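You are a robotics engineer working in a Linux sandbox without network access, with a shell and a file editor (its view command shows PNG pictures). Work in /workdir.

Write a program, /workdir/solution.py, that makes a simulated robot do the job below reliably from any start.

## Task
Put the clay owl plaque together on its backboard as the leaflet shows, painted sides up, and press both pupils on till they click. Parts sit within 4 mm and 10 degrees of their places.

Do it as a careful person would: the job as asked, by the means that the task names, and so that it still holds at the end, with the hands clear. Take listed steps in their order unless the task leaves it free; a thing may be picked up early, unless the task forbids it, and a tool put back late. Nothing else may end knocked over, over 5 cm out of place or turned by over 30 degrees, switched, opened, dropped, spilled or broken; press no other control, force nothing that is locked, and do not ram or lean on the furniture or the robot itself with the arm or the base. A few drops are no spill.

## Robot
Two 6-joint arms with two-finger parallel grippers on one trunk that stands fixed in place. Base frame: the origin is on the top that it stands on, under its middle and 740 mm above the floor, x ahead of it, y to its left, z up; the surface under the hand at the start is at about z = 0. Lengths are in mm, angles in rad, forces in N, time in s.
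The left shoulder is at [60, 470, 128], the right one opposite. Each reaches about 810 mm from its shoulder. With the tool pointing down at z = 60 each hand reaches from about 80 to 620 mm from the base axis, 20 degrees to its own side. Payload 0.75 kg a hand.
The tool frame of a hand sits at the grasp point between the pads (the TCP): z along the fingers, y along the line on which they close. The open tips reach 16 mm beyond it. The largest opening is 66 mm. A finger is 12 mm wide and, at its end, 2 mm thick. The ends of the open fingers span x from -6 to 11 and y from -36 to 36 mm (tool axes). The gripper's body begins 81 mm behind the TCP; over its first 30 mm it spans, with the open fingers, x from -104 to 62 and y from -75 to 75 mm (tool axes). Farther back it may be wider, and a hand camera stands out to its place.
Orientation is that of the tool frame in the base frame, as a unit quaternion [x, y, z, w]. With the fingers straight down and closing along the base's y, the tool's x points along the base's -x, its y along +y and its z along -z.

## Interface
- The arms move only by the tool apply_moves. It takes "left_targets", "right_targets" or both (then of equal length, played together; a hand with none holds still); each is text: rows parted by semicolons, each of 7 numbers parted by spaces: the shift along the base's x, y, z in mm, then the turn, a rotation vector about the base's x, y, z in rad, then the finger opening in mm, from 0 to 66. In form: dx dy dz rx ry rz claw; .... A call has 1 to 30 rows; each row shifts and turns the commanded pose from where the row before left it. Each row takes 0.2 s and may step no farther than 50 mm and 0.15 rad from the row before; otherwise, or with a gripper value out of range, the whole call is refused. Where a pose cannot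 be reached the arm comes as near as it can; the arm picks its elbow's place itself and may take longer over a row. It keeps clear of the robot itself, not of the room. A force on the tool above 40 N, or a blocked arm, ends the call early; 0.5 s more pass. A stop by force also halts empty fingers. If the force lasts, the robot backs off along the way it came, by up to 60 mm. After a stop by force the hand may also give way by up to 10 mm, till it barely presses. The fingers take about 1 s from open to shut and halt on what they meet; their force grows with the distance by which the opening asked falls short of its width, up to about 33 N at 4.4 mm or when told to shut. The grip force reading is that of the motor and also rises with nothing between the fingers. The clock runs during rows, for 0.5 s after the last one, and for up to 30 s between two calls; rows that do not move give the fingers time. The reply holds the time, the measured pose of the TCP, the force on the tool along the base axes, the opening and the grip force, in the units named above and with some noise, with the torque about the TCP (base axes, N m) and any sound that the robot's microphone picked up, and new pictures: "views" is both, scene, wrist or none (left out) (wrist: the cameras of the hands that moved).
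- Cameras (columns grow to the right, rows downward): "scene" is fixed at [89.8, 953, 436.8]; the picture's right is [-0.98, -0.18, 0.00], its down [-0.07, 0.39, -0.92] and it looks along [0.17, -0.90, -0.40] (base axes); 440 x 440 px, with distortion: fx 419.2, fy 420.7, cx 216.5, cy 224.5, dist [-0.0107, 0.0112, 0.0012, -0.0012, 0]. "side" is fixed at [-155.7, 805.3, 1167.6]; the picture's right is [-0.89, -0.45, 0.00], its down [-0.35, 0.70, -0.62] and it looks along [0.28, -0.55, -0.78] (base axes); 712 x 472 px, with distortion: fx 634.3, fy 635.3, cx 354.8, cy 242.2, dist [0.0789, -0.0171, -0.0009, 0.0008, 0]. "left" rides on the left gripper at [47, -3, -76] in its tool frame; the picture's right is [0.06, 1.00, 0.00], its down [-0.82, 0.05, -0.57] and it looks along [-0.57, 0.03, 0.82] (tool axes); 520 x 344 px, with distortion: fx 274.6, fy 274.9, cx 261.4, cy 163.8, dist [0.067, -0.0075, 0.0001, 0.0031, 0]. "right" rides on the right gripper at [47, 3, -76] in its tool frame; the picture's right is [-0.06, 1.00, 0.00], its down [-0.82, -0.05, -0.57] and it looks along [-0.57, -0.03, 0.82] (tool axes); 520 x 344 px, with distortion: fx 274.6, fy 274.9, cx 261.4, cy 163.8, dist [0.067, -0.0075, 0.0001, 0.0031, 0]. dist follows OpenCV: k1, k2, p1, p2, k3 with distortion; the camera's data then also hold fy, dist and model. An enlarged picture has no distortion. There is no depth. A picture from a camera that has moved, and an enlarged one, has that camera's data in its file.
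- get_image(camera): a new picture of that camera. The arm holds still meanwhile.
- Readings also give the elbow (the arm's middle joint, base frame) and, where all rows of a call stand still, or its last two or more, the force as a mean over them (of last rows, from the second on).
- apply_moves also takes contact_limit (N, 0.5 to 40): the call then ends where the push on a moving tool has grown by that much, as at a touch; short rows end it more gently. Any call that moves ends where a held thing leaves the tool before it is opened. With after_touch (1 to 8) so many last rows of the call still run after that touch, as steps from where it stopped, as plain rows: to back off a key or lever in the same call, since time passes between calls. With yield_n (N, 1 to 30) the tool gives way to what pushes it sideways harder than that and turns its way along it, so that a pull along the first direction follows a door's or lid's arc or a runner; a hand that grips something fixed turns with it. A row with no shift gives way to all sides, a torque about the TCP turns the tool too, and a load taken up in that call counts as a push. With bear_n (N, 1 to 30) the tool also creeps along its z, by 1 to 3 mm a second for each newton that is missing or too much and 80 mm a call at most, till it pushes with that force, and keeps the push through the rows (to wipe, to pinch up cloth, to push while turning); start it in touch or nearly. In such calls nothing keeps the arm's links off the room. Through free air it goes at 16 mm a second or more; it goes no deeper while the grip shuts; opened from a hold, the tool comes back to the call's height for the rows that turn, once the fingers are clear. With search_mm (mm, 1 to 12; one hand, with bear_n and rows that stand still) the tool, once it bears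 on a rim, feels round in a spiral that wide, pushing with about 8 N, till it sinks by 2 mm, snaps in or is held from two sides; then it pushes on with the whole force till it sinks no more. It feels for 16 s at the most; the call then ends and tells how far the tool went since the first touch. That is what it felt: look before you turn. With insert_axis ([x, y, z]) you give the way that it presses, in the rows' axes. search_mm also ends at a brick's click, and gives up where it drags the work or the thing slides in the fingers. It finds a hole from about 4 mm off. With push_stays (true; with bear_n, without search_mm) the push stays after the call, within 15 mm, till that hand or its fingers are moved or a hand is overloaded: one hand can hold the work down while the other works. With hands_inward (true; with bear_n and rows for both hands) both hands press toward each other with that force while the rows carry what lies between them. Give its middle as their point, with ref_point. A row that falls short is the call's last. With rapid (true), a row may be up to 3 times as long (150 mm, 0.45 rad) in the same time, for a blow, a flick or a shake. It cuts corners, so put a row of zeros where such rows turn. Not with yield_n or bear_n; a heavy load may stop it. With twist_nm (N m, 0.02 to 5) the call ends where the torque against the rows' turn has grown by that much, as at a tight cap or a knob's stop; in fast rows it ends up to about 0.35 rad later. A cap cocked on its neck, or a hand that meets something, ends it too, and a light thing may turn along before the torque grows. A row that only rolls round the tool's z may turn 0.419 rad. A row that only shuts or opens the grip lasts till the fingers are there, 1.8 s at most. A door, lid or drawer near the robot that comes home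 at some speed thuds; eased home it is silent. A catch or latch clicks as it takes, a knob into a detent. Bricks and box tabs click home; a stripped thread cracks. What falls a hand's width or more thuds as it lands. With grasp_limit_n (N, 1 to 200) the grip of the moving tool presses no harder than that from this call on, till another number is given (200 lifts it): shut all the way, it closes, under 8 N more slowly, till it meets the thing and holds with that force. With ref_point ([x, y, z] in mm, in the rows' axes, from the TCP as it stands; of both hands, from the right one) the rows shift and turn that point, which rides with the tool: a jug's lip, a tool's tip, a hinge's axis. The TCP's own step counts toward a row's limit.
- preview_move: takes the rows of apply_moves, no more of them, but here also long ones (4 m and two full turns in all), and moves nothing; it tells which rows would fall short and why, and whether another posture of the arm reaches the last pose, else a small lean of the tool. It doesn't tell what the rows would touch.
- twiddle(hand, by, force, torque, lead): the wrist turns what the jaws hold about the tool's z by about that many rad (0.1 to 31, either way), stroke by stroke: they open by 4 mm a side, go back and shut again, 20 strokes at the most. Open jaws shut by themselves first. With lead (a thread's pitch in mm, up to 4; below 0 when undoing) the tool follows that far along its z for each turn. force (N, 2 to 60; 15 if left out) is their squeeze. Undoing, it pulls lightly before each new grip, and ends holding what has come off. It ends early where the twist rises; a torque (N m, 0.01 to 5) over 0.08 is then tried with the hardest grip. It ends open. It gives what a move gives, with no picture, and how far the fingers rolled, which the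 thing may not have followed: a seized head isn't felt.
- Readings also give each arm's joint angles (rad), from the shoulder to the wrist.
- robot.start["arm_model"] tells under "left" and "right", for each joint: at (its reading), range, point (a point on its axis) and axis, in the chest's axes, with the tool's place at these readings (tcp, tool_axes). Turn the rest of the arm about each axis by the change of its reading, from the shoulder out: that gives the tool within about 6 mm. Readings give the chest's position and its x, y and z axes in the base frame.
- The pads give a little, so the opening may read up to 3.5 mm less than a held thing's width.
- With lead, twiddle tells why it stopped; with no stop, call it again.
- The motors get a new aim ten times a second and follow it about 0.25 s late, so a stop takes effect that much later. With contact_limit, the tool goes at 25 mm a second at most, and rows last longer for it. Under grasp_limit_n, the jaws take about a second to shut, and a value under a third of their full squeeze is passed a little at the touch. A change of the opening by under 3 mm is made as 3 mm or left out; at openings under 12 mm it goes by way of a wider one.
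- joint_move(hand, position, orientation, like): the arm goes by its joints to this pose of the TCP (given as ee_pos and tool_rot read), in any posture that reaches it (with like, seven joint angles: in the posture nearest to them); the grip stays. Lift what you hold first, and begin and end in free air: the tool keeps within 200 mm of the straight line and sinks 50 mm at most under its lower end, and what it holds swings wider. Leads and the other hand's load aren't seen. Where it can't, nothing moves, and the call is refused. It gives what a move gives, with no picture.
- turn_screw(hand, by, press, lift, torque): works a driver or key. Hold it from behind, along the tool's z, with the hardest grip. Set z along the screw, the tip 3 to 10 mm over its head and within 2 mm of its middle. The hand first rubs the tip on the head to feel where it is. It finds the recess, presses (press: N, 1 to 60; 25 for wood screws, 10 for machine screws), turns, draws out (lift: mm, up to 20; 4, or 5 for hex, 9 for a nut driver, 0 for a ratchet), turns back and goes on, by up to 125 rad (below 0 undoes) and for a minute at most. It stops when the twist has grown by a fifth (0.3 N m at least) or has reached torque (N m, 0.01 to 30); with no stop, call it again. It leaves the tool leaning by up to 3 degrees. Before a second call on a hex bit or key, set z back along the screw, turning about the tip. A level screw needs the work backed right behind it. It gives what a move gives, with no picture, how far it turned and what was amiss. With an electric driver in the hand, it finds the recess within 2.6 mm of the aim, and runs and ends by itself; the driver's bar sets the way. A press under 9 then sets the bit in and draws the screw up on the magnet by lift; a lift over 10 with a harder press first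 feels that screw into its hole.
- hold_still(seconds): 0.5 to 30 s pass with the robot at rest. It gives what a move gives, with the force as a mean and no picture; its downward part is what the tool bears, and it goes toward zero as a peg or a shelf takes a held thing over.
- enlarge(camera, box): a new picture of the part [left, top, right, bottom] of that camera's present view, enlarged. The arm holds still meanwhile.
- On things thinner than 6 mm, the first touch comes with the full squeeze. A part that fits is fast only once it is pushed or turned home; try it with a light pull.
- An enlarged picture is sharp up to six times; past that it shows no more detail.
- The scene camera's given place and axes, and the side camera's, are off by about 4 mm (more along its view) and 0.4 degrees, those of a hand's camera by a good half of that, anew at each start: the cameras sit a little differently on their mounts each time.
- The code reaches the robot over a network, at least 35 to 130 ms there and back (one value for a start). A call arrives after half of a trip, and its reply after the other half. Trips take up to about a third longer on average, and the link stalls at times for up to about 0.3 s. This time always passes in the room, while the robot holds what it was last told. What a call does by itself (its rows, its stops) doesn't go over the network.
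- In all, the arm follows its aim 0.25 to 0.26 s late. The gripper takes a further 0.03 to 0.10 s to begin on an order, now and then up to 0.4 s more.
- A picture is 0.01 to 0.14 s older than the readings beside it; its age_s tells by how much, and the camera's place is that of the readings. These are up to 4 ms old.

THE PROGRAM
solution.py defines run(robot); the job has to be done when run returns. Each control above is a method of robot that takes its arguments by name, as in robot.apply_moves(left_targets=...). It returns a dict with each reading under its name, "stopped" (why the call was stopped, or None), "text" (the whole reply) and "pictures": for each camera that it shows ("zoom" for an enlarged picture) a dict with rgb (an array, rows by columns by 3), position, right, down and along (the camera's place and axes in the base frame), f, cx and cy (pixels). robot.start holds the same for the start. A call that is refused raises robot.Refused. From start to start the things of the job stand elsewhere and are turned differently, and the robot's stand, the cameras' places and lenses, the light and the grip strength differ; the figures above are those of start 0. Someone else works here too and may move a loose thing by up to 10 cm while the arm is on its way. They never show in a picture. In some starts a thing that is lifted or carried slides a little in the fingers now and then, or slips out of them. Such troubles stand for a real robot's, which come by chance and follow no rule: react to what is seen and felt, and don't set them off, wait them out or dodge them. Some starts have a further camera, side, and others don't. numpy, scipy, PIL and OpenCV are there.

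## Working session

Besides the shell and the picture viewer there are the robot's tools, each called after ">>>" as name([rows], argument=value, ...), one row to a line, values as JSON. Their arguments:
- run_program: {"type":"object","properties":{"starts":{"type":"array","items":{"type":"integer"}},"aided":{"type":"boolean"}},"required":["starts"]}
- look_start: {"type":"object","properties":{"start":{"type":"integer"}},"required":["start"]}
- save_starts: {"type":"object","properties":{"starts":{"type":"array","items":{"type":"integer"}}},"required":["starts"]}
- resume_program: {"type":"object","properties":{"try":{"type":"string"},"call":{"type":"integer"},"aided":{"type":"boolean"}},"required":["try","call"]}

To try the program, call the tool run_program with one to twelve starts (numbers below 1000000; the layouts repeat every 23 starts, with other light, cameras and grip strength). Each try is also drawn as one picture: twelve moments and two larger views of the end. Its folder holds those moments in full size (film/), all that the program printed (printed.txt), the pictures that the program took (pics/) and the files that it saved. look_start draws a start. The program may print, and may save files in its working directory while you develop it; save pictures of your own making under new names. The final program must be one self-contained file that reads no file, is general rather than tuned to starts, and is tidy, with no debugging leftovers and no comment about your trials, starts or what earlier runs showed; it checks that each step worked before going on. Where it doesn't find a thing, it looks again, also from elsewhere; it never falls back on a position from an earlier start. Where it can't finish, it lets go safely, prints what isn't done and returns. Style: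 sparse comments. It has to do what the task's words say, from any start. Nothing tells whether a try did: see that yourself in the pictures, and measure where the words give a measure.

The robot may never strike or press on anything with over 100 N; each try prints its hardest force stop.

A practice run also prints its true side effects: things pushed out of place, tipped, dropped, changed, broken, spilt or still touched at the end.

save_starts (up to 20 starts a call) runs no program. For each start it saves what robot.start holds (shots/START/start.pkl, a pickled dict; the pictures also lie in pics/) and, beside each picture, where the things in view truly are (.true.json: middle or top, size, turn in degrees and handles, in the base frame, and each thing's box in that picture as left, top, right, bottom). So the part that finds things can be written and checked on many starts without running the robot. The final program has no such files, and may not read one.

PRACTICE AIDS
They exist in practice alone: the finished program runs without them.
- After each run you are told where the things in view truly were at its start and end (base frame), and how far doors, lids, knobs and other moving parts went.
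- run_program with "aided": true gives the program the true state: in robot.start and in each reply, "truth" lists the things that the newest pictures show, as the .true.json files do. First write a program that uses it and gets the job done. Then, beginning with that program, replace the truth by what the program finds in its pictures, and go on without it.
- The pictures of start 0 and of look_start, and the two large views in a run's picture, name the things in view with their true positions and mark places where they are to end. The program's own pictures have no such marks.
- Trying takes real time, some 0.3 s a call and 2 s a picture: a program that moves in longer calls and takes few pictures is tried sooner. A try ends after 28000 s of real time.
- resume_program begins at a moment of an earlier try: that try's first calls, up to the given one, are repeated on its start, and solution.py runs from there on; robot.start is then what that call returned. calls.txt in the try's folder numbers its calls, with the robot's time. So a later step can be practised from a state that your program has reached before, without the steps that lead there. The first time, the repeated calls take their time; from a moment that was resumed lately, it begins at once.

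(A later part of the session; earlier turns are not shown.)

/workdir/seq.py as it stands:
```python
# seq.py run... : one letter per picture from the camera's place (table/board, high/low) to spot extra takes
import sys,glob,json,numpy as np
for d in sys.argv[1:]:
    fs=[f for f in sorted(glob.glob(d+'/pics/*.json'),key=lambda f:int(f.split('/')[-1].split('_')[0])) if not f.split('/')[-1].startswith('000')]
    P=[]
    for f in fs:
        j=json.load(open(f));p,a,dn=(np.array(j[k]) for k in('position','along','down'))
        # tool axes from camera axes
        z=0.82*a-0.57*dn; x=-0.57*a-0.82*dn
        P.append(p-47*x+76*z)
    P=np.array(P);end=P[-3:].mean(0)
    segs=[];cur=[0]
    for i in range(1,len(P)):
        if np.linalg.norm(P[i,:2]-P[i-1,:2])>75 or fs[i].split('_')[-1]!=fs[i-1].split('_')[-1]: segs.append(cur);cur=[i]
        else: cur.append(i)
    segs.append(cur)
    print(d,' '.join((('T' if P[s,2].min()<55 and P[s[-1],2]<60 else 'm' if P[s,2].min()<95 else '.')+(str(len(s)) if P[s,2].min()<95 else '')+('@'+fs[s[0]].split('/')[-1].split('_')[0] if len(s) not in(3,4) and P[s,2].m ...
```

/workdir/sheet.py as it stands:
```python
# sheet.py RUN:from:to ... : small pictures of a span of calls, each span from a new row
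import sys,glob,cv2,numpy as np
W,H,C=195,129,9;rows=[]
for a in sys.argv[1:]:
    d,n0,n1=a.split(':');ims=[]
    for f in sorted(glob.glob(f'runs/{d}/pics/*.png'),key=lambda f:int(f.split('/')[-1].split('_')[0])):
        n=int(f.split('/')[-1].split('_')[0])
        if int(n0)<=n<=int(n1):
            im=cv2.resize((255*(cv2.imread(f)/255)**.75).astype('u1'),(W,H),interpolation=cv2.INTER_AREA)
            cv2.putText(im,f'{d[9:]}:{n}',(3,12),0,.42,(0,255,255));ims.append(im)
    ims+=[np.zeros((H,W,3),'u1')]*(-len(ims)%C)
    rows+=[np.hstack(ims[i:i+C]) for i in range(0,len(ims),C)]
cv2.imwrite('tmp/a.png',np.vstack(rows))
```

View /workdir/tmp/a.png

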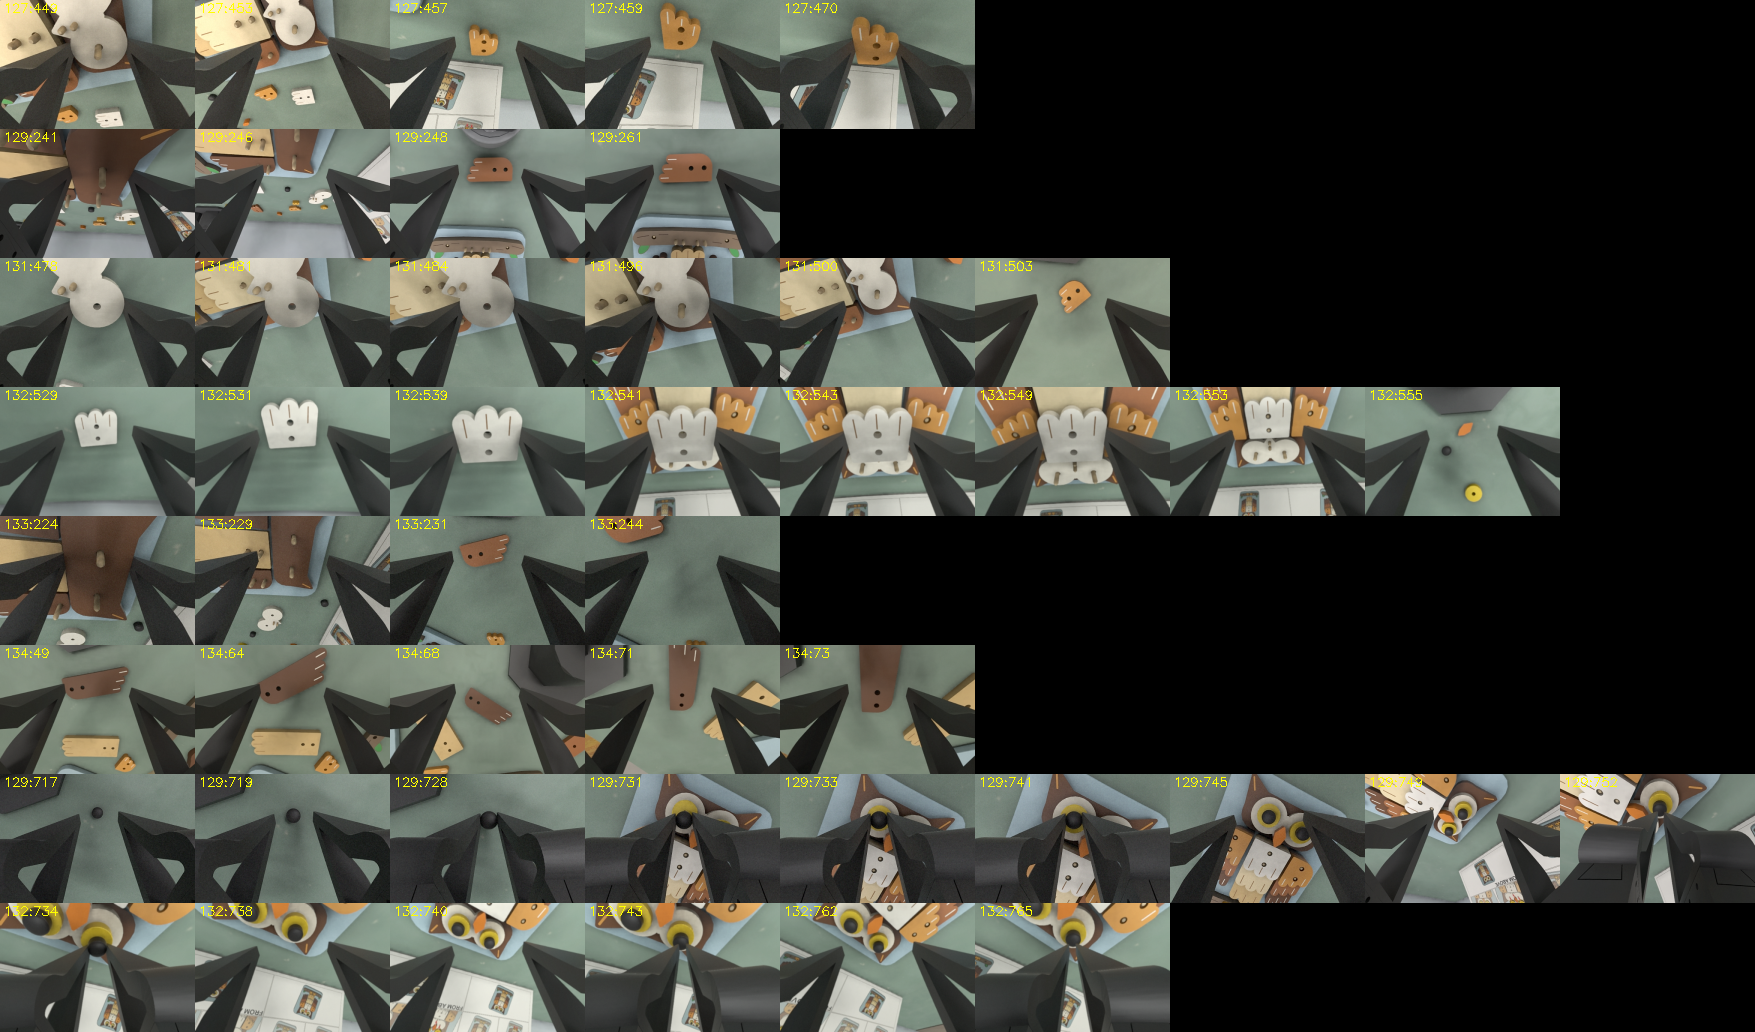

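```bash
cd /workdir && sed -n 412,432p runs/050_start127/calls.txt | tr '\n' ';'; echo; python3 seq.py runs/050_start* | cut -c1-330; python3 sheet.py 050_start127:453:505 050_start131:500:545 050_start132:553:600
```

```text
412 729.0 s apply_moves;413 730.2 s apply_moves;414 731.4 s apply_moves;415 732.6 s apply_moves;416 733.8 s apply_moves;417 735.0 s apply_moves;418 736.2 s apply_moves;419 737.4 s apply_moves;420 738.8 s apply_moves;421 740.6 s apply_moves;422 741.4 s apply_moves;423 743.7 s apply_moves;424 744.5 s apply_moves;425 745.7 s apply_moves;426 747.9 s apply_moves;427 748.8 s joint_move;428 755.5 s apply_moves;429 756.7 s apply_moves;430 757.5 s apply_moves;431 760.1 s apply_moves;432 760.9 s apply_moves;
runs/050_start127 . . . . . . . . . . . . . T3 m4 T3 m4 T3 m4 . T3 m4 T3 m4 T3 m4 T3 m4 T3 m4 T3 m4 T4 m4 T3 m4 T7@457 m4 T3 m4 T3 m4 T3 m4 T3 m4 T3 m4 T3 m6@680 T3 m11@726
runs/050_start128 . . . . . . . . . . . . . . . T3 m4 T3 m4 T3 m4 T3 m4 T3 m4 m1@248 . T3 m4 T3 m4 T3 m4 T4 m4 T4 m4 T3 m4 T3 m4 T3 m4 T3 m6@547 T3 T1@591 T3 m4 T3 m4 T3 m4 T3 m6@710 T3 m4 m2@776 .
runs/050_start129 . . . . . . . . . . . . . T3 m4 T3 m4 T3 m4 T3 m4 T3 m4 T5@248 m4 T3 m4 T3 m4 T3 m4 T3 m4 T3 m4 T3 m4 T3 m4 T3 m4 T3 m4 T3 m4 T3 m4 T3 m6@675 T3 m4 m2@749 . .
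runs/050_start130 . . . . . . . . . . . . . . . T3 m4 T3 m4 T3 m4 T3 m4 T3 T1@228 T3 m4 T3 m4 T3 m4 T3 m4 T3 m4 T3 m4 T3 m4 T3 m4 T3 m4 . T3 m4 T3 m4 T3 m4 T3 m4 T3 m6@683 T3 m4 m2@745 . .
runs/050_start131 . . . . . . . . . . . . . . T3 T1@074 T3 m4 T3 m4 T3 m4 T3 T1@220 T3 m4 T3 m4 T3 m4 T3 m4 T3 m4 T3 m4 T3 m4 T3 m4 T5@503 T1@532 T3 m4 T3 m4 T3 m4 T3 m4 T3 m4 T3 m4 T3 m6@751 T3 m6@801 .
runs/050_start132 . . . . . . . . . . . T3 m4 T3 m4 T3 m4 T3 m4 T3 m4 T3 m4 T3 m4 T3 m4 T3 m4 T3 m6@386 T3 m4 T3 m4 T3 m4 T3 m4 T5@555 m4 T3 m4 T3 m4 T3 m6@672 T3 m11@719
runs/050_start133 . . . . . . . . . . T3 m4 T3 m4 T3 m4 T3 m4 T3 m4 T6@231 m4 T3 m4 T3 m4 T4 m4 T3 m4 T3 m4 T3 m4 T3 m4 T3 m4 T3 m4 T3 m4 T3 m4 T3 m4 m2@675 T3 m4 m2@724 .
runs/050_start134 . . . . . . . . . . T6@049 m4 T3 m4 T3 m4 T3 m4 T3 m6@238 T3 m4 T3 m4 T3 m4 T3 m4 T3 m4 T3 m6@453 T3 m4 T3 m4 T3 m4 T3 m4 T3 m4 T3 m4 T3 m4 m2@723 T3 m4 m2@775 .
runs/050_start135 . . . . . . . . . . . . T3 m4 T4 m4 T3 m4 T3 m4 T3 m4 T3 m4 T3 m4 T3 m4 T3 m4 T3 m4 T3 m4 T3 m4 T3 m4 T3 m4 T3 m4 T3 m4 T3 m4 T3 m4 T3 m4 m2@723 .
runs/050_start136 . . . . . . . . . . . . . . . T3 m4 T3 m4 T3 m4 T3 m4 T3 m4 T3 m4 T3 m4 T3 m4 T3 m4 T3 m4 T3 m4 T3 m4 T3 m4 T3 m4 T3 m4 T3 m4 T3 m4 T3 m4 T7@651 m6@699 .
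runs/050_start137 . . . . . . . . . . . . . . . . . . T3 m4 T3 m4 T3 m4 T3 m4 T3 m4 T3 m4 T3 T4 m4 T3 m4 T4 m4 T3 m4 T3 m4 T3 m4 T3 m4 T3 m4 T3 m4 T3 m4 T3 m4 T3 m4 m2@707 T3 m4 m2@756 .
runs/050_start138 . . . . . . . . . . . . . . T3 m5@073 T3 m4 T3 m4 T3 m4 T3 m4 T3 m4 T3 m4 T3 m4 T3 m4 T3 m4 T3 T1@428 T3 m4 T3 m4 T3 T1@519 T3 m4 T3 m4 T4 m6@615 T3 m4 T3 m4 T3 m6@722 T3 m6@764 m2@792 .
```

View /workdir/tmp/a.png

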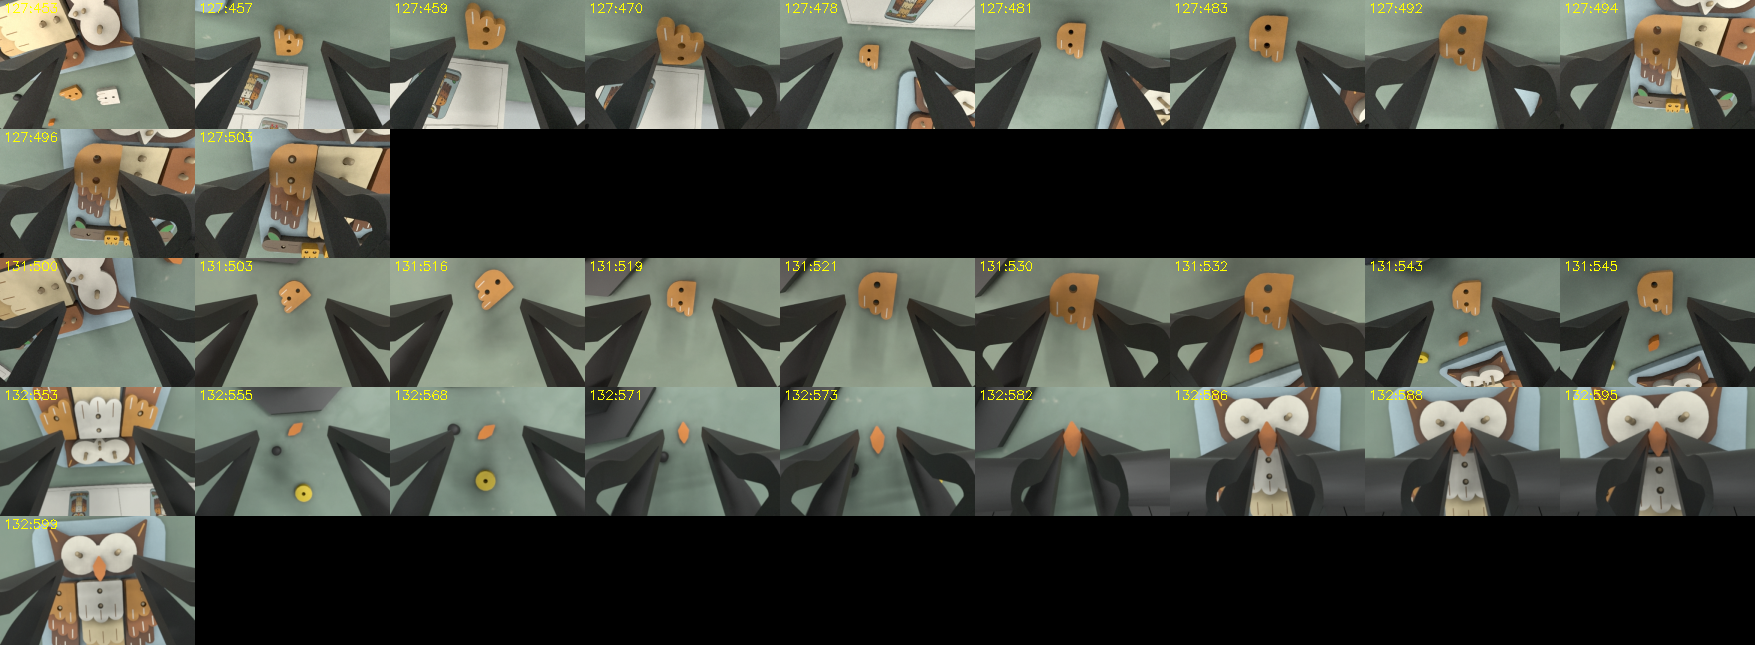

